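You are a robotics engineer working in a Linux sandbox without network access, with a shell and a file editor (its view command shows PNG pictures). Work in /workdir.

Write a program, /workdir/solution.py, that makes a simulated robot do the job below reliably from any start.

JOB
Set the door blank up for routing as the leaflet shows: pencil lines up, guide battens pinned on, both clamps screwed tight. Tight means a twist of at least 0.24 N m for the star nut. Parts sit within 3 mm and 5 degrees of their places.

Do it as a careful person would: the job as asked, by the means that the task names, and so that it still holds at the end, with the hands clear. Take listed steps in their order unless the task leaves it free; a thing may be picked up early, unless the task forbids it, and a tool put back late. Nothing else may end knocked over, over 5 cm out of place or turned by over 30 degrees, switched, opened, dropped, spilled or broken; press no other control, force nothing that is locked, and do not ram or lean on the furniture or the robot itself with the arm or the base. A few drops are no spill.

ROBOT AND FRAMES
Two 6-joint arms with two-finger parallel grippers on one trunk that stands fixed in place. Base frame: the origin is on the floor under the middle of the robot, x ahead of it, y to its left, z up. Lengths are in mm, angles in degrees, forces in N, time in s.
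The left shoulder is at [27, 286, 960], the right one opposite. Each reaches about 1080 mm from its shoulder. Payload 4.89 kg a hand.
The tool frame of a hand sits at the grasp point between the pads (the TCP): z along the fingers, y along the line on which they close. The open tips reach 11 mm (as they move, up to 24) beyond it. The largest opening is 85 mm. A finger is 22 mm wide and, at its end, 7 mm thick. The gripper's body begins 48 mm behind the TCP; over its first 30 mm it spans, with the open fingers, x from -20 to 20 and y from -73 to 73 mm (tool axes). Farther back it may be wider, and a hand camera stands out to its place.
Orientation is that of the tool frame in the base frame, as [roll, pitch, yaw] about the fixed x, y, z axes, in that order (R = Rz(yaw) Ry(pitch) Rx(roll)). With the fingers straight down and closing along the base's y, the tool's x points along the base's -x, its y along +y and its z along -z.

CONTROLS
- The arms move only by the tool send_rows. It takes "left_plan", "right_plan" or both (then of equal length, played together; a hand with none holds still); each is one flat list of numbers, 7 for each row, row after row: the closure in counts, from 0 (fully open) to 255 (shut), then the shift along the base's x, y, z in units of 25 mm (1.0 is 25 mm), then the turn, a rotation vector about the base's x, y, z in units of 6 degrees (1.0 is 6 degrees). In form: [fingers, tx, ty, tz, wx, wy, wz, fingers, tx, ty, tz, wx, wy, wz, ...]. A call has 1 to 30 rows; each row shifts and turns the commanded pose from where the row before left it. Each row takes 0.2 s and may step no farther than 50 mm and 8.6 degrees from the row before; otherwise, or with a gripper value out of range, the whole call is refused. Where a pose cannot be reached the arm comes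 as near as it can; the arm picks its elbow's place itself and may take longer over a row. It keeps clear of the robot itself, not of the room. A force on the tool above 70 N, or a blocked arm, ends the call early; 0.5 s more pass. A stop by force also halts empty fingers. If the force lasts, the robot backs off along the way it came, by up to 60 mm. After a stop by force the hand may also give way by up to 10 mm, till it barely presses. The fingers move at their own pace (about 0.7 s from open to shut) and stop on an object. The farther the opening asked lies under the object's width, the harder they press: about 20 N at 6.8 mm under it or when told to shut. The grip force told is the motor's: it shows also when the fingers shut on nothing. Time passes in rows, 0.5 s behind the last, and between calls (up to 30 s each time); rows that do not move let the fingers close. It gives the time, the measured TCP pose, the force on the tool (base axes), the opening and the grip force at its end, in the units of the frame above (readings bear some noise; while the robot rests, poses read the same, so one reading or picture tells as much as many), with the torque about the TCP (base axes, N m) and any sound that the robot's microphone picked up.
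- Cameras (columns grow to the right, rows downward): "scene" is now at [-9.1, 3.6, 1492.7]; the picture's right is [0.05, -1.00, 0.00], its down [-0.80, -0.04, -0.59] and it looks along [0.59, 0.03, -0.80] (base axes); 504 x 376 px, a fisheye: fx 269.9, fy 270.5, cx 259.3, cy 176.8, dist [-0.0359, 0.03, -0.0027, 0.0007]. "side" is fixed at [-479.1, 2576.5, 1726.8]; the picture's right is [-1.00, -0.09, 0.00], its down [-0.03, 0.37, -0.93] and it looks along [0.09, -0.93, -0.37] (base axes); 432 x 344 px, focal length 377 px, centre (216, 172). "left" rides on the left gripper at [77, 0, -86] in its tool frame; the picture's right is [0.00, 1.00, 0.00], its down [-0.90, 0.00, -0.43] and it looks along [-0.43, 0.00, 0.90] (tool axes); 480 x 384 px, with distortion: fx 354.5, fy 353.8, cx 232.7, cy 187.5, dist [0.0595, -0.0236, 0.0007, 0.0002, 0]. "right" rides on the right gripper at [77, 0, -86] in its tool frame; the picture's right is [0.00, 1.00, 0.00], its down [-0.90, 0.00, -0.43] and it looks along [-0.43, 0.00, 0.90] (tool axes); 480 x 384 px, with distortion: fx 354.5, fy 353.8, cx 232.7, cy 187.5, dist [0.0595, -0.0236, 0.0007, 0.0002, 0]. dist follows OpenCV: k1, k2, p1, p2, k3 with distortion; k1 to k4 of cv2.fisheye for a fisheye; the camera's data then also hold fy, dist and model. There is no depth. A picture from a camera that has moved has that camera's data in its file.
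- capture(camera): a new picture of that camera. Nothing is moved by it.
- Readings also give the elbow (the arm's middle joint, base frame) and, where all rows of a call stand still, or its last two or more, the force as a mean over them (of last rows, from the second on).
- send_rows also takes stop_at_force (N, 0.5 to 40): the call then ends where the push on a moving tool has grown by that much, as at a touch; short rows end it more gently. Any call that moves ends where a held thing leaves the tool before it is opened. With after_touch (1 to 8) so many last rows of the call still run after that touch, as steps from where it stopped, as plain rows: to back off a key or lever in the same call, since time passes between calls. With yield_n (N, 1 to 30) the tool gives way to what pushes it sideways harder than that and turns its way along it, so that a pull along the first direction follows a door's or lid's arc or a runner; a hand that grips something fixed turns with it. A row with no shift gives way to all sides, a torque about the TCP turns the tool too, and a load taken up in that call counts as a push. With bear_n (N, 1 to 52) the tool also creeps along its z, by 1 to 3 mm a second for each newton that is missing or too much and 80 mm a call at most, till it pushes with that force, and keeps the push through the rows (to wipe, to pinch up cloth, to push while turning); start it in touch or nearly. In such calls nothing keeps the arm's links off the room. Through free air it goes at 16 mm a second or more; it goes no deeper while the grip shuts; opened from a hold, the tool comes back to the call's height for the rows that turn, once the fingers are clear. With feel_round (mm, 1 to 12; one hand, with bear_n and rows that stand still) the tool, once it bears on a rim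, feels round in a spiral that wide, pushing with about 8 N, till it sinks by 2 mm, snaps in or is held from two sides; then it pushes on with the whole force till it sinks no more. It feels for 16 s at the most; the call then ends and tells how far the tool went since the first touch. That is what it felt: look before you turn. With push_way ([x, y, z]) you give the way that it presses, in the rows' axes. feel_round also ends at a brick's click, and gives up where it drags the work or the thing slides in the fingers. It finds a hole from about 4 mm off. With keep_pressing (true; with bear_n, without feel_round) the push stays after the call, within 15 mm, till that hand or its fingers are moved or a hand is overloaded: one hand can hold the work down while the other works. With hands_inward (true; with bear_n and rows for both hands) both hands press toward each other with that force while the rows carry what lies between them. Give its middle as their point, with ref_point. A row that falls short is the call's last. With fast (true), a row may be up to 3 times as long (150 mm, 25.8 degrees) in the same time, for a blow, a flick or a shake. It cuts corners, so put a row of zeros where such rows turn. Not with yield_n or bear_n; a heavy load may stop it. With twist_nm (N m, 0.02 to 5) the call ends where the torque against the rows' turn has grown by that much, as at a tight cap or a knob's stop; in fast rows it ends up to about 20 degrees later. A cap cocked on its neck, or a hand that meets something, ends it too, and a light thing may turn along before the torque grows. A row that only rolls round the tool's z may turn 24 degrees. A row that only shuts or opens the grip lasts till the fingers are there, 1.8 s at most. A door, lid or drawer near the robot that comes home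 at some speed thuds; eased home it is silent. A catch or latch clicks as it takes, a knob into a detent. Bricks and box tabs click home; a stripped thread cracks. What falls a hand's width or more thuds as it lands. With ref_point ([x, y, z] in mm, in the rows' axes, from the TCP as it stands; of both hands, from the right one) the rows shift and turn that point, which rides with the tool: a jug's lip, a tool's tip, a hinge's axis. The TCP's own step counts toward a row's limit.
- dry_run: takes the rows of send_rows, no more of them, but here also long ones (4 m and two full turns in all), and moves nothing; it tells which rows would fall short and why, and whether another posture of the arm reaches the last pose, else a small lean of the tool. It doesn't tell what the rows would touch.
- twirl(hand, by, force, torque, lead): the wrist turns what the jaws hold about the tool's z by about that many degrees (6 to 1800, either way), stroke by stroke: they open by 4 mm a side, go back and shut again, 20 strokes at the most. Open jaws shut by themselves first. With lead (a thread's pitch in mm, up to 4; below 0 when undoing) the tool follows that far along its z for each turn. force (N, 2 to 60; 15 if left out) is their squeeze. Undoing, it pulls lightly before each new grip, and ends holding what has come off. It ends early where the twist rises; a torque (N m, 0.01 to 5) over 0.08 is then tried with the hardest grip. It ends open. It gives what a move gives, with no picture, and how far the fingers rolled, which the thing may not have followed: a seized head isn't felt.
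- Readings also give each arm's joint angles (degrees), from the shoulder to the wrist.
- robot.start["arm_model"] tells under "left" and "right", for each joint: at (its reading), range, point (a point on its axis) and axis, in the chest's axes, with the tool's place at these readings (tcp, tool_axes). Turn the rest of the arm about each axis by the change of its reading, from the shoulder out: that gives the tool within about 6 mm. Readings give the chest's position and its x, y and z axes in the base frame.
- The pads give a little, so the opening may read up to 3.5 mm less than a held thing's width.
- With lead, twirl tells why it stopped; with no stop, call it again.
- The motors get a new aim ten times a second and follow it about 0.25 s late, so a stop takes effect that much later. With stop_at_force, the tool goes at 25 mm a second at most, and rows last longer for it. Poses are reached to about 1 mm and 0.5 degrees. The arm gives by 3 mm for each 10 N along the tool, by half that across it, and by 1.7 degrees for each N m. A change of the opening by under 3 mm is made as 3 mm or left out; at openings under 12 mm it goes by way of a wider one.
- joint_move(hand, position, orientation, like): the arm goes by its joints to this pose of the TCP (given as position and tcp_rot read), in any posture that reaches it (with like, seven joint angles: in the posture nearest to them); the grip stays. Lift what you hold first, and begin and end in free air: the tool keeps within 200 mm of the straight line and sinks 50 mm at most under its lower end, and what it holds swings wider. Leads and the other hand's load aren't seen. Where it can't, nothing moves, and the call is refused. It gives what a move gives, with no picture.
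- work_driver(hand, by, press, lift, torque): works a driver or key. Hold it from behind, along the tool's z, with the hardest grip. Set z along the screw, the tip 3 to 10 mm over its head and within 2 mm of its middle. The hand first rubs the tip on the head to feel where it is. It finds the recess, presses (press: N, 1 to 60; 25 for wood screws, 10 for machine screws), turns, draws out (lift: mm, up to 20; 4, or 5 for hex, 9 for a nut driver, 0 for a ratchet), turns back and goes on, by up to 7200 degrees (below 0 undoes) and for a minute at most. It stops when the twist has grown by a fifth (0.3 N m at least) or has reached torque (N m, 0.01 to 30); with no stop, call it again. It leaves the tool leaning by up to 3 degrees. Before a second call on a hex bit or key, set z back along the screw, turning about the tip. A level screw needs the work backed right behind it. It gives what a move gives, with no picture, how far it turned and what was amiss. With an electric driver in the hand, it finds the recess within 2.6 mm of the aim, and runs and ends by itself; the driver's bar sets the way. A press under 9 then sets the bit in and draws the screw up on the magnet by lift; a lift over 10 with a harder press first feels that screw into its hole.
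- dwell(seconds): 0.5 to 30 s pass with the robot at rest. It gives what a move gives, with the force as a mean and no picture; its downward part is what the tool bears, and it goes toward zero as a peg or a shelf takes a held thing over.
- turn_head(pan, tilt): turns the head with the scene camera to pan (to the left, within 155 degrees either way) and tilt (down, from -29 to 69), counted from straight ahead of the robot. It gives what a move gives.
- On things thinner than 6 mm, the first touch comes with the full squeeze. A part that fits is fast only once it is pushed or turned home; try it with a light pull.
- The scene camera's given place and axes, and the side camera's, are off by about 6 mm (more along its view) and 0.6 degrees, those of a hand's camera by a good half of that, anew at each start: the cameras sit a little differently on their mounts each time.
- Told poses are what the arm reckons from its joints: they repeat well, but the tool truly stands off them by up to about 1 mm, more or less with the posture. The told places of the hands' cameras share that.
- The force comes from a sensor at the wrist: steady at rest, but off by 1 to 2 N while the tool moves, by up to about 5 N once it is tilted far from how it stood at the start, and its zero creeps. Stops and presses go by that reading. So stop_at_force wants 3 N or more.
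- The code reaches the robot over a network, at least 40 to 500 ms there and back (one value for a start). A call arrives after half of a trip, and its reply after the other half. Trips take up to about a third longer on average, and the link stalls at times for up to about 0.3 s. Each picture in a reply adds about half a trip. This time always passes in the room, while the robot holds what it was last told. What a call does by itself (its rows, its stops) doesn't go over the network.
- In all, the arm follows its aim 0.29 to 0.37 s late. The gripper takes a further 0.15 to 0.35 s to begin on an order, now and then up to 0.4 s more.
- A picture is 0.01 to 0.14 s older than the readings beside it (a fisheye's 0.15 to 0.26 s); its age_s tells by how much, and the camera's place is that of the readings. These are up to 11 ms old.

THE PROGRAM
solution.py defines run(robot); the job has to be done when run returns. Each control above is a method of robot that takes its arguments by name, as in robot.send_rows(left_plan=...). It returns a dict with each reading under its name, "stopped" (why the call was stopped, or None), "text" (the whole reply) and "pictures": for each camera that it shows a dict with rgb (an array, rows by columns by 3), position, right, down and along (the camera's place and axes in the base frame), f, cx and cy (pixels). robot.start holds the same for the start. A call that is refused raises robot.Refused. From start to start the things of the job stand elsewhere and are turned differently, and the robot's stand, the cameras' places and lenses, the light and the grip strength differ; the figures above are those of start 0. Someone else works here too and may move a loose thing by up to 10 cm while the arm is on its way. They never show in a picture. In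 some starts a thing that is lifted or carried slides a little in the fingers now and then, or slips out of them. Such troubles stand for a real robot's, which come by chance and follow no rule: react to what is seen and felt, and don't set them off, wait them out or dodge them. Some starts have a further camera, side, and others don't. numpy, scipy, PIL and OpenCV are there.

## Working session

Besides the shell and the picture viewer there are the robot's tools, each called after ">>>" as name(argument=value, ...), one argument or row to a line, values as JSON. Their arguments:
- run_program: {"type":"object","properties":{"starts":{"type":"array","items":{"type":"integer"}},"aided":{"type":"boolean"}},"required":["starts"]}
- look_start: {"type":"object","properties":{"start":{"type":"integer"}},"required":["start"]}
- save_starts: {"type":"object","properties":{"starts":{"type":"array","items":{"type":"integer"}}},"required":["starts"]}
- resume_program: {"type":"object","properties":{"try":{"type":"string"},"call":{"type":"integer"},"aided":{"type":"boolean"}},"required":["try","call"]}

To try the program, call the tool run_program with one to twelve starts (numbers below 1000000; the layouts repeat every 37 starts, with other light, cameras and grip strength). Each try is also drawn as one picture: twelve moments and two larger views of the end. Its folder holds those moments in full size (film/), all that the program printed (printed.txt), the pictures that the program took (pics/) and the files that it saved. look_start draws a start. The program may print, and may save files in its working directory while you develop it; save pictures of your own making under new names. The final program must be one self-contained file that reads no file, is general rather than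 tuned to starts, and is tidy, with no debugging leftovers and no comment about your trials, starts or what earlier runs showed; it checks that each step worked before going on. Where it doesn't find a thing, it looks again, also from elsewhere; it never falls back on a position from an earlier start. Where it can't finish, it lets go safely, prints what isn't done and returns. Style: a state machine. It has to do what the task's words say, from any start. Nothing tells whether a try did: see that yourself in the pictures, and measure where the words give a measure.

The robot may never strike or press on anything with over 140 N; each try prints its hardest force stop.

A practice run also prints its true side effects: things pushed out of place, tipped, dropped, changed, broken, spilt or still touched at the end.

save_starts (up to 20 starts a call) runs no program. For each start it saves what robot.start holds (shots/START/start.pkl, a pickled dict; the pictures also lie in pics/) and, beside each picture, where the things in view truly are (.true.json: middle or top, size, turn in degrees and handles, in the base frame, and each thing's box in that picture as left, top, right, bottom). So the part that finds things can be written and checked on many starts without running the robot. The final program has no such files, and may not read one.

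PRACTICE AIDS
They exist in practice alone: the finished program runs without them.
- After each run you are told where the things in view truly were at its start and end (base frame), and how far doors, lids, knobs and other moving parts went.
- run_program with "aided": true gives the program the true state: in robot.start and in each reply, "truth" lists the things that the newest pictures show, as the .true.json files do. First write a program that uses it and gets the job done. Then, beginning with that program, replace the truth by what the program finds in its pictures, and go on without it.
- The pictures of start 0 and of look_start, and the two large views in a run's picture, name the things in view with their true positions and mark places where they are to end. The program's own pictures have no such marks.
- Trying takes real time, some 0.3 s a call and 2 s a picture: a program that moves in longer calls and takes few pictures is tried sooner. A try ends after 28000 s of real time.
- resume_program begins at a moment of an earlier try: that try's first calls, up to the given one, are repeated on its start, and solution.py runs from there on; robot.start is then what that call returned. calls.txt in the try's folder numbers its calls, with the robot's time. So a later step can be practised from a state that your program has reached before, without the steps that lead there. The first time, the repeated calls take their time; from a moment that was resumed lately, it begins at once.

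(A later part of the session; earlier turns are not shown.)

```bash
cd /workdir && cat src/d_parts.py src/e_bench.py
```

```text
# ---------------------------------------------------------------- the jig and its parts
# The jig's frame lies at the middle of its board's top, with the studs on its y axis.
# A part's frame lies at the middle of its underside, with x along its length; a pin's under its head.

BOARD = 15.0
SIGNS = (-1, 1)


def jig_shape():
    shape = Shape()
    shape.solid((-103.8, 103.8), (-194.8, 194.8), (-BOARD, 0))
    shape.outline(rectangle(103.8, 194.8), 0, 5.0)
    for b in SIGNS:
        for a in SIGNS:
            stop = (85.8, 120.8), (63.1, 120.8), (63.1, 133.8), (98.8, 133.8), (98.8, 98.1), (85.8, 98.1)
            shape.prism([(a * x, b * y) for x, y in stop], 41.5, 2.0)
            shape.solid((a * 63.1, a * 98.8), (b * 120.8, b * 133.8), (0, 41.5))
            shape.solid((a * 85.8, a * 98.8), (b * 98.1, b * 133.8), (0, 41.5))
            shape.ring(a * 88.2, b * 180.1, 0, 3.5, 8)
            shape.rod(a * 57, b * 70, (0, 10), 4.0)
        shape.prism([(x, b * 175 + y) for x, y in rectangle(21.9, 10.8)], 45.8, 2.0)
        shape.solid((-21.9, 21.9), (b * 164.2, b * 185.8), (0, 45.8))
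        shape.rod(0, b * 146, (0, 74), 3.95)
        shape.flank(0, b * 146, (48, 70), (3.95, 3.95))
        shape.ring(0, b * 146, 73.8, 3.15)
    return shape


def finger_shape(opening):
    """The sharp edges of the pads, in the tool's frame."""
    shape, tip = Shape(), tip_reach(opening) - 1.7
    for side in SIGNS:
        inner, outer = side * (opening / 2 - 0.5), side * (opening / 2 + 7.7)
        shape.line((9.64, inner, tip), (9.64, outer, tip), 0.8)
        shape.line((-6.6, inner, tip), (6.6, inner, tip), 0.7)
        shape.line((-9.64, inner, tip - 4), (-9.64, inner, tip - 25), 1.0)
        shape.line((9.64, outer, tip), (9.64, outer, tip - 5), 0.8)
    return shape


def slab(length, width, height, holes=(), radius=0.0):
    shape = Shape()
    shape.solid((-length / 2, length / 2), (-width / 2, width / 2), (0, height))
    shape.prism(rectangle(length / 2, width / 2), height, 3.0 if length > 100 else 2.0)
    for x, y in holes:
        shape.ring(x, y, height, radius, 24)
    return shape


def door_shape():
    shape = slab(240, 170, 12, rectangle(108, 73), 3.1)
    for a in SIGNS:
        shape.ring(a * 28, 0, 12, 17.8, 60)
    return shape


def long_batten_shape():
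    shape = Shape()
    shape.solid((-95.2, 95.2), (-12, 12), (0, 16))
    shape.solid((-120, 120), (-12, 12), (0, 8))
    shape.outline(rectangle(95.2, 12), 16)
    shape.outline(rectangle(120, 12), 0, 6.0)
    for a in SIGNS:
        shape.ring(a * 108, 0, 8, 3.6, 24)
        shape.outline([(a * 107.6 + x, y) for x, y in rectangle(12.4, 12)], 8, 2.0)
    return shape


def short_batten_shape():
    shape = Shape()
    shape.solid((-60.2, 60.2), (-12, 12), (0, 16))
    shape.solid((-85, 85), (-12, 12), (8, 16))
    shape.outline(rectangle(85, 12), 16, 2.5)
    shape.outline(rectangle(60.2, 12), 0, 6.0)
    for a in SIGNS:
        shape.ring(a * 73, 0, 16, 3.6, 24)
    return shape


def rest_shape():
    shape = Shape()
    shape.solid((-77, 77), (-10, 10), (0, 14))
    for a in SIGNS:
        shape.solid((a * 77, a * 92), (-55, 55), (0, 22))
        shape.prism([(a * 84.5 + x, y) for x, y in rectangle(7.5, 55)], 22)
    return shape


def nut_shape():
    shape = Shape()
    shape.rod(0, 0, (0, 19), 9.0)
    shape.rod(0, 0, (10, 19), 14.0)
    for a in np.arange(6) * np.pi / 3:
        shape.rod(13.5 * np.cos(a), 13.5 * np.sin(a), (10, 19), 4.2)
    for z in (9.5, 19.6):
        shape.ring(0, 0, z, 16.3 + 1.9 * np.cos(np.arange(72) * np.pi / 6), 72)
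    return shape


def pin_shape():
    shape = Shape()
    shape.rod(0, 0, (0, 12.5), 7.0)
    shape.rod(0, 0, (12.5, 14), 5.5)
    shape.rod(0, 0, (-21.5, 0), 3.0)
    shape.rod(0, 0, (-26, -21.5), 1.0)
    for zs, radii in (((0, 12.5), (7, 7)), ((-21.5, -0.5), (3, 3)), ((-26, -21.5), (1, 3))):
        shape.flank(0, 0, zs, radii)
    shape.ring(0, 0, 0, 7.0, 40)
    shape.ring(0, 0, 14, 5.5, 36)
    shape.ring(0, 0, -26, 1.0, 10)
    return shape


class Kind:
    """A kind of thing: its size as it lies, its model, its colour and, for the job's parts, where they belong."""

    def __init__(self, name, size, shape, colour, count=1, seats=(), period=180, lying=Pose()):
        self.name, self.size, self.shape, self.colour = name, np.array(size, float), shape, colour
        self.count, self.seats, self.period, self.lying = count, list(seats), period, lying
        corners = np.vstack(shape.hulls())
        self.skin = box_skin(*zip(corners.min(0), corners.max(0)), 12.0)
        tops = [box_skin(*zip(low[:2] + 5, high[:2] - 5), (high[2],) * 2, 5.0) for low, high in shape.boxes]
        _, (low, high), radius = max(shape.rods, key=lambda rod: rod[2], default=(0, (0, 0), 0))
        self.patch = np.vstack(tops or [box_skin(*[(-radius / 3, radius / 3)] * 2, (low + 4, high - 2), 2.0)])


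JIG = Kind("jig", (207.6, 389.6, 0), jig_shape(), "wood")
STRIP = Kind("backing strip", (238, 56, 18), slab(238, 56, 18, [(-70, 0), (70, 0)], 4.75), "wood", 2,
             [flat(x, 0, 0, 90) for x in (57, -57)])
DOOR = Kind("door blank", (240, 170, 12), door_shape(), "wood", 1, [flat(0, 0, 18, 90)])
LONG = Kind("long batten", (240, 24, 16), long_batten_shape(), "wood", 2, [flat(x, 0, 30, 90) for x in (73, -73)])
SHORT = Kind("short batten", (170, 24, 16), short_batten_shape(), "wood", 2, [flat(0, y, 30) for y in (108, -108)])
PIN = Kind("guide pin", (40, 14, 14), pin_shape(), "blue", 4, [flat(x, y, 46) for x in (73, -73) for y in (-108, 108)],
           period=360, lying=Pose((0, 0, 7), turn("y", 90)))
BAR = Kind("clamp bar", (80, 24, 12), slab(80, 24, 12, [(0, 0)], 4.75), "blue", 2, [flat(0, y, 46, 90) for y in (146, -146)])
NUT = Kind("star nut", (34, 34, 20), nut_shape(), "dark", 2, [flat(0, y, 58) for y in (146, -146)], period=60)
BLOCK = Kind("pin block", (140, 40, 22), slab(140, 40, 22), "wood")
REST = Kind("door rest", (184, 110, 22), rest_shape(), "wood")
ORDER = (STRIP, DOOR, LONG, SHORT, PIN, BAR, NUT)


class Thing:
    """A thing on the bench; seat is its place in the jig once it has been put there."""

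    def __init__(self, kind, pose):
        self.kind, self.pose, self.seat = kind, pose, None

    @property
    def model(self):
        return self.kind.shape, self.pose

    def __repr__(self):
        return "%s at %s" % (self.kind.name, self.pose)


# ---------------------------------------------------------------- what is known of the bench

MAP_CORNER, MAP_SIZE = np.array([350.0, -850.0]), (1000, 1700)
MARGINS = (8, 4, 2, 1)


class Bench:
    """The table, the jig and the things on them, as far as they have been seen."""

    def __init__(self, table, wall):
        self.table, self.wall, self.front = table, wall, None
        self.jig = None
        self.things = []
        self.failed_grips = Counter()
        self.clutter = np.zeros(MAP_SIZE, np.float32)
        self.backdrop = np.zeros(MAP_SIZE, bool)

    def loose(self, kind=None):
        return [t for t in self.things if t.seat is None and kind in (None, t.kind)]

    def models(self, without=()):
        return [(JIG.shape, self.jig)] + [t.model for t in self.things if t not in without]

    def on_table(self, point):
        """Whether the point lies over the table, and not behind the foot of the leaflet."""
        return point[0] > self.front - 15 and point[1] > self.wall and not self.backdrop[tuple(map_cells(point))]

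    def fills(self, points, without=()):
        """Which of the points lie in the table or in something known."""
        inside = points[..., 2] < self.table
        for shape, pose in self.models(without):
            local = pose.local(points)
            for low, high in shape.boxes:
                inside |= ((low < local) & (local < high)).all(-1)
        return inside

    def in_the_way(self, kind, seat):
        """The loose parts that lie in or over a seat."""
        place = self.jig * seat
        return [t for t in self.loose() if t.kind in ORDER
                and (np.abs(place.local(t.pose(t.kind.skin))[:, :2]) < np.abs(kind.skin[:, :2]).max(0) + 2).all(1).any()]


def map_cells(points):
    return np.clip((points[..., :2] - MAP_CORNER).round().astype(int), 0, np.array(MAP_SIZE) - 1)


class Relief:
    """The bench as a map of heights in 1 mm cells, widened by each of the margins; tells what a hand would meet."""

    def __init__(self, bench, without=()):
        self.bench = bench
        heights = bench.clutter.copy()
        hulls = [pose(hull) for shape, pose in bench.models(without) for hull in shape.hulls()] if bench.jig else []
        for hull in sorted(hulls, key=lambda h: h[:, 2].max()):
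            cells = cv2.convexHull(((hull[:, :2] - MAP_CORNER)[:, ::-1] * 16).round().astype(np.int32))
            cv2.fillConvexPoly(heights, cells, float(hull[:, 2].max() - bench.table), shift=4)
        heights = np.maximum(heights, bench.clutter)
        self.layers = {}
        for margin in range(1, MARGINS[0] + 1):
            heights = cv2.dilate(heights, cv2.getStructuringElement(cv2.MORPH_CROSS if margin % 2 else cv2.MORPH_RECT, (3, 3)))
            if margin in MARGINS:
                self.layers[margin] = heights

    def gap(self, points, margin):
        """The least height of the points over whatever stands within the margin of them."""
        if points[:, 1].min() < self.bench.wall + margin + 4:
            return -np.inf
        cells = map_cells(points)
        return (points[:, 2] - self.layers[margin][cells[:, 0], cells[:, 1]]).min() - self.bench.table

    def reaches(self, hand, tool, spare=2.0):
        """Whether the arm gets there with its links clear of the wall and the bench."""
        reach, roll, joints = posture(hand, tool)
        if reach < spare or abs(roll) > ROLL_LIMIT or joints[:, 1].min() < self.bench.wall + LINK_RADIUS + spare - 2:
            return False
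        around = np.array([(0, 0, -1), (0.7, 0, -0.7), (-0.7, 0, -0.7), (0, 0.7, -0.7), (0, -0.7, -0.7)]) * (LINK_RADIUS - 12)
        return self.gap((joints[:, None] + around).reshape(-1, 3), 4) > 3 + min(spare, 2)

    def room(self, tool, opening):
        """The widest margin that the hand keeps from everything round it, or 0."""
        fingers, body = (tool(points) for points in hand_skin(round(opening)))
        for margin in MARGINS:
            if self.gap(fingers, margin) > 0.4 and self.gap(body, max(margin, 2)) > 3:
                return margin
        return 0

    def passable(self, hand, way, skin):
        """Whether the hand and its load, given as points in the tool's frame, go freely along the waypoints."""
        for start, goal in zip(way, way[1:]):
            upright = norm(goal.p[:2] - start.p[:2]) < 0.5 and np.abs(goal.R - start.R).max() < 0.01
            if not all(self.reaches(hand, tool, -1.0) and (upright or self.gap(tool(skin), 8) > 8)
                       for tool in sweep(hand, start, goal, 15.0)):
                return False
        return True

    def exits(self, hand, end, height, skin):
        """Free ways from a pose up to a height over the table and aside, each with how far aside it leads."""
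        top = end.raised(max(0.0, self.bench.table + height - end(skin)[:, 2].min()))
        rise = next((p for p in (top, end.raised((top.p[2] - end.p[2]) / 2)) if posture(hand, p)[0] > 0), end)
        home = unit((SHOULDERS[hand] - end.p) * [1, 1, 0])
        for pull in np.array([(0, 0, 0), (0, 50, 0), (-70, 0, 0), (-60, 50, 0), (0, 120, 0), 130 * home, (-140, 120, 0), 240 * home]):
            way = [end, rise, drawn_in(hand, top.moved(pull))]
            if self.passable(hand, way, skin):
                yield norm(pull), way

    def route(self, hand, start, goal, opening, load=()):
        """Waypoints of a free way: straight, else over the things between, else round by the table's front."""
        skin = np.vstack([*hand_skin(round(opening)), *load])
        if self.passable(hand, [start, goal], skin):
            return [goal]
        for count, height in itertools.product((1, 3, 8), (35, 60, 90, 125, 170, 230)):
            pairs = itertools.product(*(itertools.islice(self.exits(hand, end, height, skin), count) for end in (start, goal)))
            for (_, out), (_, back) in sorted(pairs, key=lambda pair: pair[0][0] + pair[1][0]):
                if self.passable(hand, [out[-1], back[-1]], skin):
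                    way = out + back[::-1]
                    return [b for a, b in zip(way, way[1:]) if norm(b.p - a.p) > 0.01 or np.abs(b.R - a.R).max() > 1e-4]
        return None


def drawn_in(hand, tool):
    """The pose, moved toward the shoulder as far as it takes to be within easy reach."""
    inward = unit((SHOULDERS[hand] - tool.p) * [1, 1, 0])
    for _ in range(20):
        if posture(hand, tool)[0] > 8:
            break
        tool = tool.moved(8 * inward)
    return tool


def vantages(hand, relief, target, distance, yaw=0.0, yaws=(0, 25, -25, 50, -50, 90, -90)):
    """Tool poses that show the target clear of the fingers, the most upright and least turned first."""
    options = []
    for swing, tilt, skew in itertools.product(yaws, range(-20, 41, 10), (0, 12, -12, 24, -24, 36, -36)):
        tool = hand_pose((0, 0, 0), yaw + swing, tilt, skew)
        camera = tool * MOUNT
        sight = camera.R @ unit(np.array([0, -0.12, 1.0]))
        slant = np.degrees(np.arccos(-sight[2]))
        options.append((slant + abs(swing) / 6 + abs(skew) / 10, tool.moved(target - distance * sight - camera.p)))
    for _, tool in sorted(options, key=lambda option: option[0]):
        if relief.reaches(hand, tool, 8.0) and relief.gap(tool(np.vstack(hand_skin(85))), 8) > 15:
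            yield tool
```

```bash
cd /workdir && cat src/f_find.py
```

```text
# ---------------------------------------------------------------- finding things

CELL = 2.0
ON_TABLE = (6, 6, 0.3, 0, 0, 5)
PIN_AT_REST = (3, 3, 0.3, 0, 0, 8)


def hulls_of(models):
    return [pose(hull) for shape, pose in models for hull in shape.hulls()]


class Mosaic:
    """The views laid on a level plane in cells of 2 mm, leaving out what the fingers and known things cover."""

    def __init__(self, views, z, known=(), grow=1):
        rim = np.vstack([v.on_level([(0, 0), (v.width, 0), (0, v.height), (v.width, v.height)], z) for v in views])
        self.corner = np.maximum(rim[:, :2].min(0), (480, -800)) // CELL * CELL
        far = np.maximum(np.minimum(rim[:, :2].max(0), (1250, 800)), self.corner + 20)
        x, y = np.meshgrid(*(np.arange(a, b, CELL) for a, b in zip(self.corner, far)), indexing="ij")
        points, hulls = np.dstack([x, y, np.full_like(x, z)]), hulls_of(known)
        self.views, self.pixels, self.weights = views, [], []
        for view in views:
            pixels = view.project(points)
            free = sample((~(view.hidden | view.silhouette(hulls, grow))).astype(np.float32), pixels) > 0.9
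            self.pixels.append(pixels)
            self.weights.append((free & view.inside(pixels)) * unit(view.camera.p - points)[..., 2] ** 16)
        self.seen = sum(self.weights) > 0

    def layers(self, colour):
        return [sample(v.colours[colour].astype(np.float32), pixels) for v, pixels in zip(self.views, self.pixels)]

    def share(self, colour):
        """How much of each cell has this colour, with the most upright views counting most."""
        total = sum(w * layer for w, layer in zip(self.weights, self.layers(colour)))
        return (total / np.maximum(sum(self.weights), 1e-30)).astype(np.float32)

    def place(self, cell):
        return self.corner + CELL * np.asarray(cell, float)


def rectangles(mosaic, kind, limit):
    """Places (x, y, yaw) where a patch of the kind's size and colour stands free, the best first."""
    both = np.dstack([mosaic.share(kind.colour), mosaic.seen.astype(np.float32)])
    if both[..., 0].sum() < 0.4 * kind.size[0] * kind.size[1] / CELL ** 2:
        return []
    length, width = (max(1, int(s / CELL) - 3) for s in kind.size[:2])
    ends, sides = (int(s / 2 / CELL) + 3 for s in kind.size[:2])
    side, found = int(np.hypot(*both.shape[:2])), []
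    for yaw in np.arange(0, min(kind.period, 180), np.clip(500 / kind.size[0], 2, 15)):
        spin = turn("z", yaw)[:2, :2]
        shift = np.array(both.shape[:2]) / 2 - spin @ (side / 2, side / 2)
        turned = cv2.warpAffine(both, np.c_[spin[::-1, ::-1], shift[::-1]], (side, side), flags=cv2.WARP_INVERSE_MAP)
        filled, seen = cv2.split(cv2.blur(turned, (width, length)))
        across, along = cv2.blur(turned[..., 0], (width, 2)), cv2.blur(turned[..., 0], (2, length))
        border = (np.maximum(np.roll(across, ends, 0), np.roll(across, -ends, 0))
                  + np.maximum(np.roll(along, sides, 1), np.roll(along, -sides, 1)))
        score = (filled / np.maximum(seen, 0.55) - 0.4 * border + 0.2 * (seen - 1)).astype(np.float32)
        for _ in range(limit):
            _, best, _, (column, row) = cv2.minMaxLoc(score)
            if best < 0.45:
                break
            found.append((best, *mosaic.place(spin @ (row, column) + shift), yaw))
            score[max(0, row - ends):row + ends, max(0, column - sides):column + sides] = 0
    kept = []
    for _, x, y, yaw in sorted(found, reverse=True):
        if not any((np.abs(flat(a, b, 0, c).local((x, y, 0))[:2]) < kind.size[:2] * 0.6).all() for a, b, c in kept):
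            kept.append((x, y, yaw))
    return kept[:limit]


def nearest_views(views, point, count=3):
    """Those views that show the point best."""
    showing = [v for v in views if v.inside(v.project(point), -40)]
    return sorted(showing, key=lambda v: norm(v.project(point) - (v.width / 2, v.height * 0.4)))[:count]


def flat_fits(kind, views, table, known):
    """Fits of the things of a kind that lie flat on the table (the door: on its rest) besides the known, the best first."""
    level, found = table + (REST.size[2] if kind is DOOR else 0), []
    for x, y, yaw in rectangles(Mosaic(views, level + 0.7 * kind.size[2], known), kind, kind.count + 2):
        near = nearest_views(views, np.array([x, y, level]))
        fits = [fit_pose(kind.shape, flat(x, y, level, yaw + swing), near, ON_TABLE, known, 7.0)
                for swing in ((0, 15, 30, 45) if kind is NUT else (0,))]
        found.append(max(fits, key=lambda fit: fit[1]))
    return sorted((fit for fit in found if fit[1] > 0.55), key=lambda fit: -fit[1])


SHANK = np.array([(0, 0, z) for z in range(-21, -2, 2)], float)


def pin_pose(head, yaw, rise):
    """A pin with its head's middle here and its shank rising by so many degrees."""
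    return Pose(head, turn("z", yaw) @ turn("y", 90 + rise)) * Pose((0, 0, -7))


def lying_pin_fits(head, views, bench, without):
    """Fits of a pin that lies on its head here, for the directions in which a shank stands out most."""
    poses = [pin_pose(head, yaw, 0) for yaw in range(0, 360, 6)]
    lines = np.array([[pose(SHANK + (0, y, 0)) for y in (-5.5, 0, 5.5)] for pose in poses])
    contrast = np.zeros(len(poses))
    for view in views:
        pixels = view.project(lines)
        left, middle, right = np.moveaxis(sample(view.tone, pixels), 1, 0)
        contrast += (np.minimum(norm(middle - left), norm(middle - right)).clip(0, 0.5) * view.shows(pixels).all(1)).mean(1)
    peaks = (contrast >= np.maximum(np.roll(contrast, 1), np.roll(contrast, -1))) & (contrast > 0.7 * contrast.max())
    fits = []
    for i in [i for i in np.argsort(-contrast) if peaks[i] and contrast[i] > 0.07 * len(views)][:3]:
        propped = [pin_pose(head, 6 * i, rise) for rise in range(0, 52, 2)]
        free = ~bench.fills(np.array([pose(SHANK) for pose in propped]) - 3 * UP, without).any(1)
        fits.append(fit_pose(PIN.shape, propped[free.argmax()], views, PIN_AT_REST, bench.models(without), 4.5, flat(*head)))
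    return fits


def leans(pose, bench, without):
    """Whether a pin can stand like this: its tip on something, its head against something, and clear of both."""
    collar = np.array([(11 * np.cos(a), 11 * np.sin(a), z) for a in np.arange(12) * np.pi / 6 for z in (-4, 7)])
    return (bench.fills(pose((0, 0, -26)) - 6 * UP, without) and bench.fills(pose(collar), without).any()
            and not bench.fills(pose(SHANK) + UP, without).any())


def leaning_pin_fits(head, views, bench, without):
    """Fits of a pin that holds its head up here."""
    poses = [pin_pose(head, yaw, rise) for rise in range(-84, -11, 12) for yaw in np.arange(0, 360, 14 / np.cos(np.radians(rise)))]
    poses = sorted((pose for pose in poses if leans(pose, bench, without)),
                   key=lambda pose: -sum(Trace(view, PIN.shape, pose, reach=2).clearness for view in views))
    fits = [fit_pose(PIN.shape, pose, views, (3, 3, 3, 6, 6, 0), bench.models(without), 4.5, pose * Pose((0, 0, 7)))
            for pose in poses[:5]]
    return [(pose, support - 0.1) for pose, support in fits if pose.lean < 75 and leans(pose, bench, without)]


def pin_fits(view, centre, views, bench, without):
    """Fits of a pin to a blue patch: lying on something level, or where the other views show blue too."""
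    ray = np.array([view.on_level(centre, bench.table + height)[0] for height in np.arange(7, 90, 2.0)])
    heads = [view.on_level(centre, level + 7)[0] for level in (bench.table, *(bench.jig.p[2] + np.array([0, 18, 30, 46])))]
    heads = [h for h in heads if bench.fills(h - 9 * UP, without) and not bench.fills(h, without)] or heads[:1]
    showing = lambda head: [v for v in nearest_views(views, head) if v.shows(v.project(head))]
    fits = [fit for head in heads for fit in lying_pin_fits(head, showing(head), bench, without)]
    votes = sum(sample(v.colours["blue"].astype(np.float32), v.project(ray)) * v.shows(v.project(ray)) for v in views)
    agreed = ray[votes > votes.max() - 0.5]
    if max((fit[1] for fit in fits), default=0) < 0.7 and np.ptp(agreed[:, 2]) < 45 and agreed[:, 2].mean() > bench.table + 13:
        fits += leaning_pin_fits(agreed.mean(0), showing(agreed.mean(0)), bench, without)
    return fits


def find_pins(views, bench, without=()):
    """Fits of the pins that the views show besides the known ones, the best first."""
    pins, blue_things = [], hulls_of(t.model for t in bench.things if t.kind.colour == "blue" and t not in without)
    for view in views:
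        blue = view.colours["blue"] & ~view.hidden & ~view.silhouette(blue_things, 2)
        _, _, stats, centres = cv2.connectedComponentsWithStats(blue.astype(np.uint8))
        for area, centre in zip(stats[1:, cv2.CC_STAT_AREA], centres[1:]):
            point = view.on_level(centre, bench.table + 7)[0]
            scale = view.K[0, 0] / norm(point - view.camera.p)
            if (70 < area / scale ** 2 < 520 and bench.on_table(point)
                    and all(norm(view.project(pose((0, 0, 7))) - centre) > 9 * scale for pose, _ in pins)):
                pins += sorted(pin_fits(view, centre, views, bench, without), key=lambda fit: fit[1])[-1:]
                pins = [fit for fit in pins if fit[1] > 0.45]
    return sorted(pins, key=lambda fit: -fit[1])


def find_jig(views, table):
    """The jig's pose, from its board's size and its edges; None where no view shows it."""
    fits = [fit_pose(JIG.shape, flat(x, y, table + BOARD, wrap(yaw, 180)), views, (10, 10, 10, 0, 0, 3), reach=14.0)
            for x, y, yaw in rectangles(Mosaic(views, table + BOARD), JIG, 3)]
    pose, support = max(fits, key=lambda fit: fit[1], default=(None, 0))
    return pose if support > 0.25 else None


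def calibrate(views, jig):
    """The camera's true mount on the hand and the jig's pose, from views of the jig and of the hand's own pads."""
    spread = (2.5, 2.5, 2.5, 0.4, 0.4, 0.4, 6, 6, 6, 0, 0, 2)
    x = np.zeros(12)
    for width, widths in passes(10.0) + passes(3.0):
        for view in views:
            view.remount(MOUNT.nudged(x))
        on_jig = [t for t in (Trace(v, JIG.shape, jig.nudged(x[6:]), reach=width) for v in views) if t.count]
        on_pads = [Trace(v, finger_shape(v.opening), v.tool, reach=1.5 * width, masked=False) for v in views[-2:]]

        def shifts(values):
            mount, pose = MOUNT.nudged(values), jig.nudged(values[6:])
            return ([t.shift(pose, t.view.tool * mount) for t in on_jig]
                    + [t.shift(t.view.tool, t.view.tool * mount) for t in on_pads])

        x, matched = settle_edges(on_jig + on_pads, shifts, x, spread, widths)
    for view in views:
        view.remount(MOUNT.nudged(x))
    return MOUNT.nudged(x), jig.nudged(x[6:]), float(matched.mean())


def table_edge(views, table, axis):
    """The least x (axis 0) or y (axis 1) at which the views show table."""
    mosaic = Mosaic(views, table)
    counts = cv2.erode((mosaic.share("table") > 0.5).astype(np.uint8), np.ones((5, 5), np.uint8)).sum(1 - axis)
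    wide = np.flatnonzero(counts * CELL > 80)
    return mosaic.corner[axis] + CELL * (wide[0] - 2) if len(wide) else None


def map_clutter(views, bench):
    """Heights for whatever else stands on the table: small things count as low, a wide board as leaning back."""
    mosaic = Mosaic(views, bench.table, bench.models(), grow=4)
    bare = np.any([(layer < 0.5) & (w > 0) for layer, w in zip(mosaic.layers("any"), mosaic.weights)], 0)
    other = (mosaic.seen & ~bare).astype(np.uint8)
    first = np.maximum((np.array([bench.front + 8, bench.wall + 24]) - mosaic.corner) // CELL, 0).astype(int)
    other[:first[0]] = other[:, :first[1]] = 0
    other = cv2.morphologyEx(other, cv2.MORPH_OPEN, np.ones((5, 5), np.uint8))
    count, labels, stats, _ = cv2.connectedComponentsWithStats(other)
    heights = np.zeros(other.shape + (2,), np.float32)
    for label in range(1, count):
        patch = labels == label
        if stats[label, cv2.CC_STAT_WIDTH] * CELL > 250:
            heights[patch, 1] = 1
        else:
            heights[patch, 0] = 85 if patch.sum() * CELL ** 2 > 5000 else 25
    to_map = np.c_[np.eye(2) * CELL, (mosaic.corner - MAP_CORNER)[::-1]]
    heights, board = cv2.split(cv2.warpAffine(heights, to_map, MAP_SIZE[::-1], flags=cv2.INTER_NEAREST))
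    bench.backdrop = np.maximum.accumulate(board, 0) > 0
    bench.clutter = np.maximum(heights, np.minimum(2.4 * np.cumsum(bench.backdrop, 0), 280)).astype(np.float32)


def find_things(views, bench, kinds):
    """Adds to the bench's things those of these kinds that the views show besides the known ones."""
    for kind in kinds:
        missing = kind.count - sum(t.kind is kind for t in bench.things)
        if missing > 0:
            fits = find_pins(views, bench) if kind is PIN else flat_fits(kind, views, bench.table, bench.models())
            bench.things += [Thing(kind, pose) for pose, _ in fits[:missing]]


FLAT_KINDS = (DOOR, STRIP, LONG, SHORT, BLOCK, BAR, NUT)


def colour_share(thing, views, others):
    """How much of the thing's top the views show, and how much of that has its colour."""
    points = thing.pose(thing.kind.patch)
    seen, coloured = np.zeros(len(points), bool), np.zeros(len(points), bool)
    for view in views:
        pixels = view.project(points)
        shown = view.shows(pixels)
        for shape, pose in others:
            shown &= ~shape.hides(pose, points, view.camera.p)
        seen |= shown
        coloured |= shown & (sample(view.colours[thing.kind.colour].astype(np.float32), pixels) > 0.5)
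    return seen.mean(), coloured.sum() / max(1, seen.sum())


def refit(thing, views, bench):
    """Brings a loose thing's pose up to date; tells whether it still lies about there."""
    kind, others = thing.kind, bench.models([thing])
    if kind is PIN:
        fits = [fit_pose(PIN.shape, thing.pose, views, PIN_AT_REST, others, 4.5, flat(*thing.pose((0, 0, 7))))]
        fits += [(pose, support - 0.05) for pose, support in find_pins(views, bench, [thing]) if norm(pose.p - thing.pose.p) < 15]
    else:
        fits = [fit_pose(kind.shape, thing.pose, views, ON_TABLE, others, 7.0, flat(*thing.pose.p))]
    fits = [fit for fit in fits if fit[1] > 0.45 and colour_share(Thing(kind, fit[0]), views, others)[1] > 0.6]
    thing.pose = max(fits, key=lambda fit: fit[1], default=[thing.pose])[0]
    return bool(fits)


def refresh(views, bench, wanted=None):
    """Follows the loose things in view; returns those that have gone from their places."""
    gone = []
    for thing in bench.loose():
        seen, coloured = colour_share(thing, views, bench.models([thing]))
        if (seen > 0.6 or thing is wanted) and not refit(thing, views, bench) and (coloured < 0.85 or thing is wanted):
            gone.append(thing)
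    bench.things = [t for t in bench.things if t not in gone or t.kind is REST]
    find_things(views, bench, FLAT_KINDS + (PIN,))
    return gone


def fit_in_hand(kind, view, known, others=()):
    """The pose of a held thing and how well it matches: about as known, or slid and turned between the pads."""
    y, z = view.tool.R[:, 1], known.R[:, 2]
    if kind is PIN:
        middle, firm, free = known((0, 0, 7)), (0.2, 0.4, 1.0, 3.0, 0.5, 0), (1.5, 0.4, 2.0, 3.0, 6.0, 0)
        slides = itertools.product((0,), (0,), range(-4, 9, 2), (-3, 0, 3), range(-48, 49, 6), (0,))
    else:
        middle, firm, free = view.tool((0, 0, 16)), (2.0, 0.4, 1.0, 0.6, 1.0, 0.7), (3.0, 0.4, 2.0, 0.6, 3.0, 0.7)
        slides = itertools.product(range(-8, 9, 2), (0,), (-9, -5, -1, 3), (0,), range(-18, 19, 4), (0,))
    x = unit(cross(y, z))
    pivot = Pose(middle, np.c_[x, cross(z, x), z])
    moved = lambda change: (pivot.nudged(change) * pivot.inv() * known, pivot.nudged(change))
    stays = [moved((0, 0, 0, swing, 0, 0)) for swing in ((0, -3, 3) if kind is PIN else (0,))]
    best = max((fit_pose(kind.shape, pose, [view], firm, others, 5.0, at) for pose, at in stays), key=lambda fit: fit[1])
    if best[1] < 0.9:
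        starts = sorted(map(moved, slides), key=lambda start: -Trace(view, kind.shape, start[0], others, 1.5).clearness)
        slid = max((fit_pose(kind.shape, pose, [view], free, others, 4.0, at) for pose, at in starts[:6]), key=lambda fit: fit[1])
        if slid[1] > best[1] + (0.12 if kind in (PIN, NUT) else 0.06):
            return slid
    return best


# ---------------------------------------------------------------- finding a part that has fallen

def edge_field(view, known):
    """The direction of the edges in a picture, as a doubled angle's cosine and sine, leaving out those of known things."""
    dy, dx = np.gradient(view.tone, axis=(0, 1))
    field = np.dstack([(dx * dx - dy * dy).sum(2), (2 * dx * dy).sum(2)]) / ((dx * dx + dy * dy).sum(2) + 0.07 ** 2)[..., None]
    explained = view.hidden.astype(np.uint8)
    for model in known:
        trace = Trace(view, *model, known, 0.0)
        for pixel, normal in zip(trace.pixels, trace.normals):
            ends = [tuple((pixel + side * 2.5 * normal[::-1] * [1, -1]).round().astype(int)) for side in SIGNS]
            cv2.line(explained, *ends, 1, 4)
    return (field * (1 - explained)[..., None]).astype(np.float32)


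def resting_states(kind, relief, places, inset):
    """For rows (x, y, yaw): rows (x, y, z, yaw, pitch, roll) of the part lying as low as it can on what is there."""
    u, v = (np.linspace(-1, 1, int(size / 9) + 2, dtype=np.float32) * (size / 2 - inset) for size in kind.size[:2])
    c, s = (f(np.radians(places[:, 2]))[:, None, None] for f in (np.cos, np.sin))
    cells = map_cells(places[:, None, None, :2] + np.stack([c * u[:, None] - s * v, s * u[:, None] + c * v], -1))
    under = relief.layers[2][cells[..., 0], cells[..., 1]]
    slopes = np.array([0] + [side * a for a in (0.03, 0.06, 0.1, 0.15, 0.21, 0.28, 0.37, 0.5, 0.7) for side in SIGNS], np.float32)
    along = np.stack([(under - a * u[:, None]).max(1) for a in slopes], 1)
    heights = np.stack([(along - b * v).max(2) for b in slopes], 2) + 2 * (np.abs(slopes)[:, None] + np.abs(slopes))
    a, b = np.unravel_index(heights.reshape(len(places), -1).argmin(1), heights.shape[1:])
    return np.c_[places[:, :2], relief.bench.table + heights.min((1, 2)), places[:, 2],
                 np.degrees(np.arctan(np.c_[-slopes[a], slopes[b]]))]


def edge_match(kind, states, views, fields):
    """How well the edges of the part's top meet edges in the views, for each row of states."""
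    top = np.flatnonzero(kind.shape.points[:, 2] > 0.49 * kind.size[2])
    top = top[np.linspace(0, len(top) - 1, 60).astype(int)]
    turns = Rotation.from_euler("ZYX", states[:, 3:], degrees=True).as_matrix().transpose(0, 2, 1)
    points, tangents = kind.shape.points[top] @ turns + states[:, None, :3], kind.shape.tangents[top] @ turns
    match = np.zeros(len(states))
    for view, field in zip(views, fields):
        pixels = view.project(points)
        x, y = np.moveaxis(unit(view.project(points + tangents) - pixels + 1e-9), 2, 0)
        match -= ((sample(field, pixels) * np.dstack([x * x - y * y, 2 * x * y])).sum(2) * view.inside(pixels)).mean(1)
    return match


def find_fallen(kind, views, bench, near, radius):
    """Fits of a part that lies anyhow, on the jig or on other things, round about a pose."""
    random, relief, known = np.random.default_rng(0), Relief(bench), bench.models()
    fields = [edge_field(view, known) for view in views]
    blurred = lambda width: [cv2.GaussianBlur(field, (0, 0), width) for field in fields]
    coarse, states = blurred(3.5), []
    for spread, inset in itertools.product((0.1, 0.2, 0.35, 0.35, 0.5, 0.5, 0.7, 0.7), (1.0, 6.0)):
        places = random.normal((*near.p[:2], near.yaw), spread * np.array([radius, radius, 9000 / kind.size[0]]), (2000, 3))
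        batch = resting_states(kind, relief, places, inset)
        states.append(batch[np.argsort(-edge_match(kind, batch, views, coarse))[:8]])
    states = np.vstack(states)
    step = np.array([3, 3, 4, 250 / kind.size[0], 350 / kind.size[0], min(4, 200 / kind.size[1])])
    for width in (3.5, 3.0, 2.5, 2.0, 2.0, 1.5, 1.5, 1.0):
        tries = states[:, None] + random.normal(0, step * width / 3, (len(states), 40, 6)) * (np.arange(40) > 0)[:, None]
        match = edge_match(kind, tries.reshape(-1, 6), views, blurred(width)).reshape(len(states), -1)
        states = tries[np.arange(len(states)), match.argmax(1)][np.argsort(-match.max(1))[:max(12, len(states) * 3 // 4)]]
    poses = [Pose(state[:3], Rotation.from_euler("ZYX", state[3:], degrees=True).as_matrix()) for state in states]
    fits = [fit_pose(kind.shape, pose, views, (4, 4, 4, 4, 4, 4), known, 6.0) for pose in poses]
    return [(pose, support) for pose, support in fits if bench.fills(pose(kind.patch - 3 * UP)).mean() < 0.15
            and colour_share(Thing(kind, pose), views, known)[1] > 0.6]


def locate(kind, views, bench, near, radius):
    """The best fit of a part that is not among the known things, round about a pose."""
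    if kind is PIN:
        fits = find_pins(views, bench)
    else:
        fits = flat_fits(kind, views, bench.table, bench.models())
        if max((support for _, support in fits), default=0) < 0.85:
            fits += [(pose, support - 0.05) for pose, support in find_fallen(kind, views, bench, near, radius)]
    return max(fits, key=lambda fit: fit[1], default=(None, 0.0))
```

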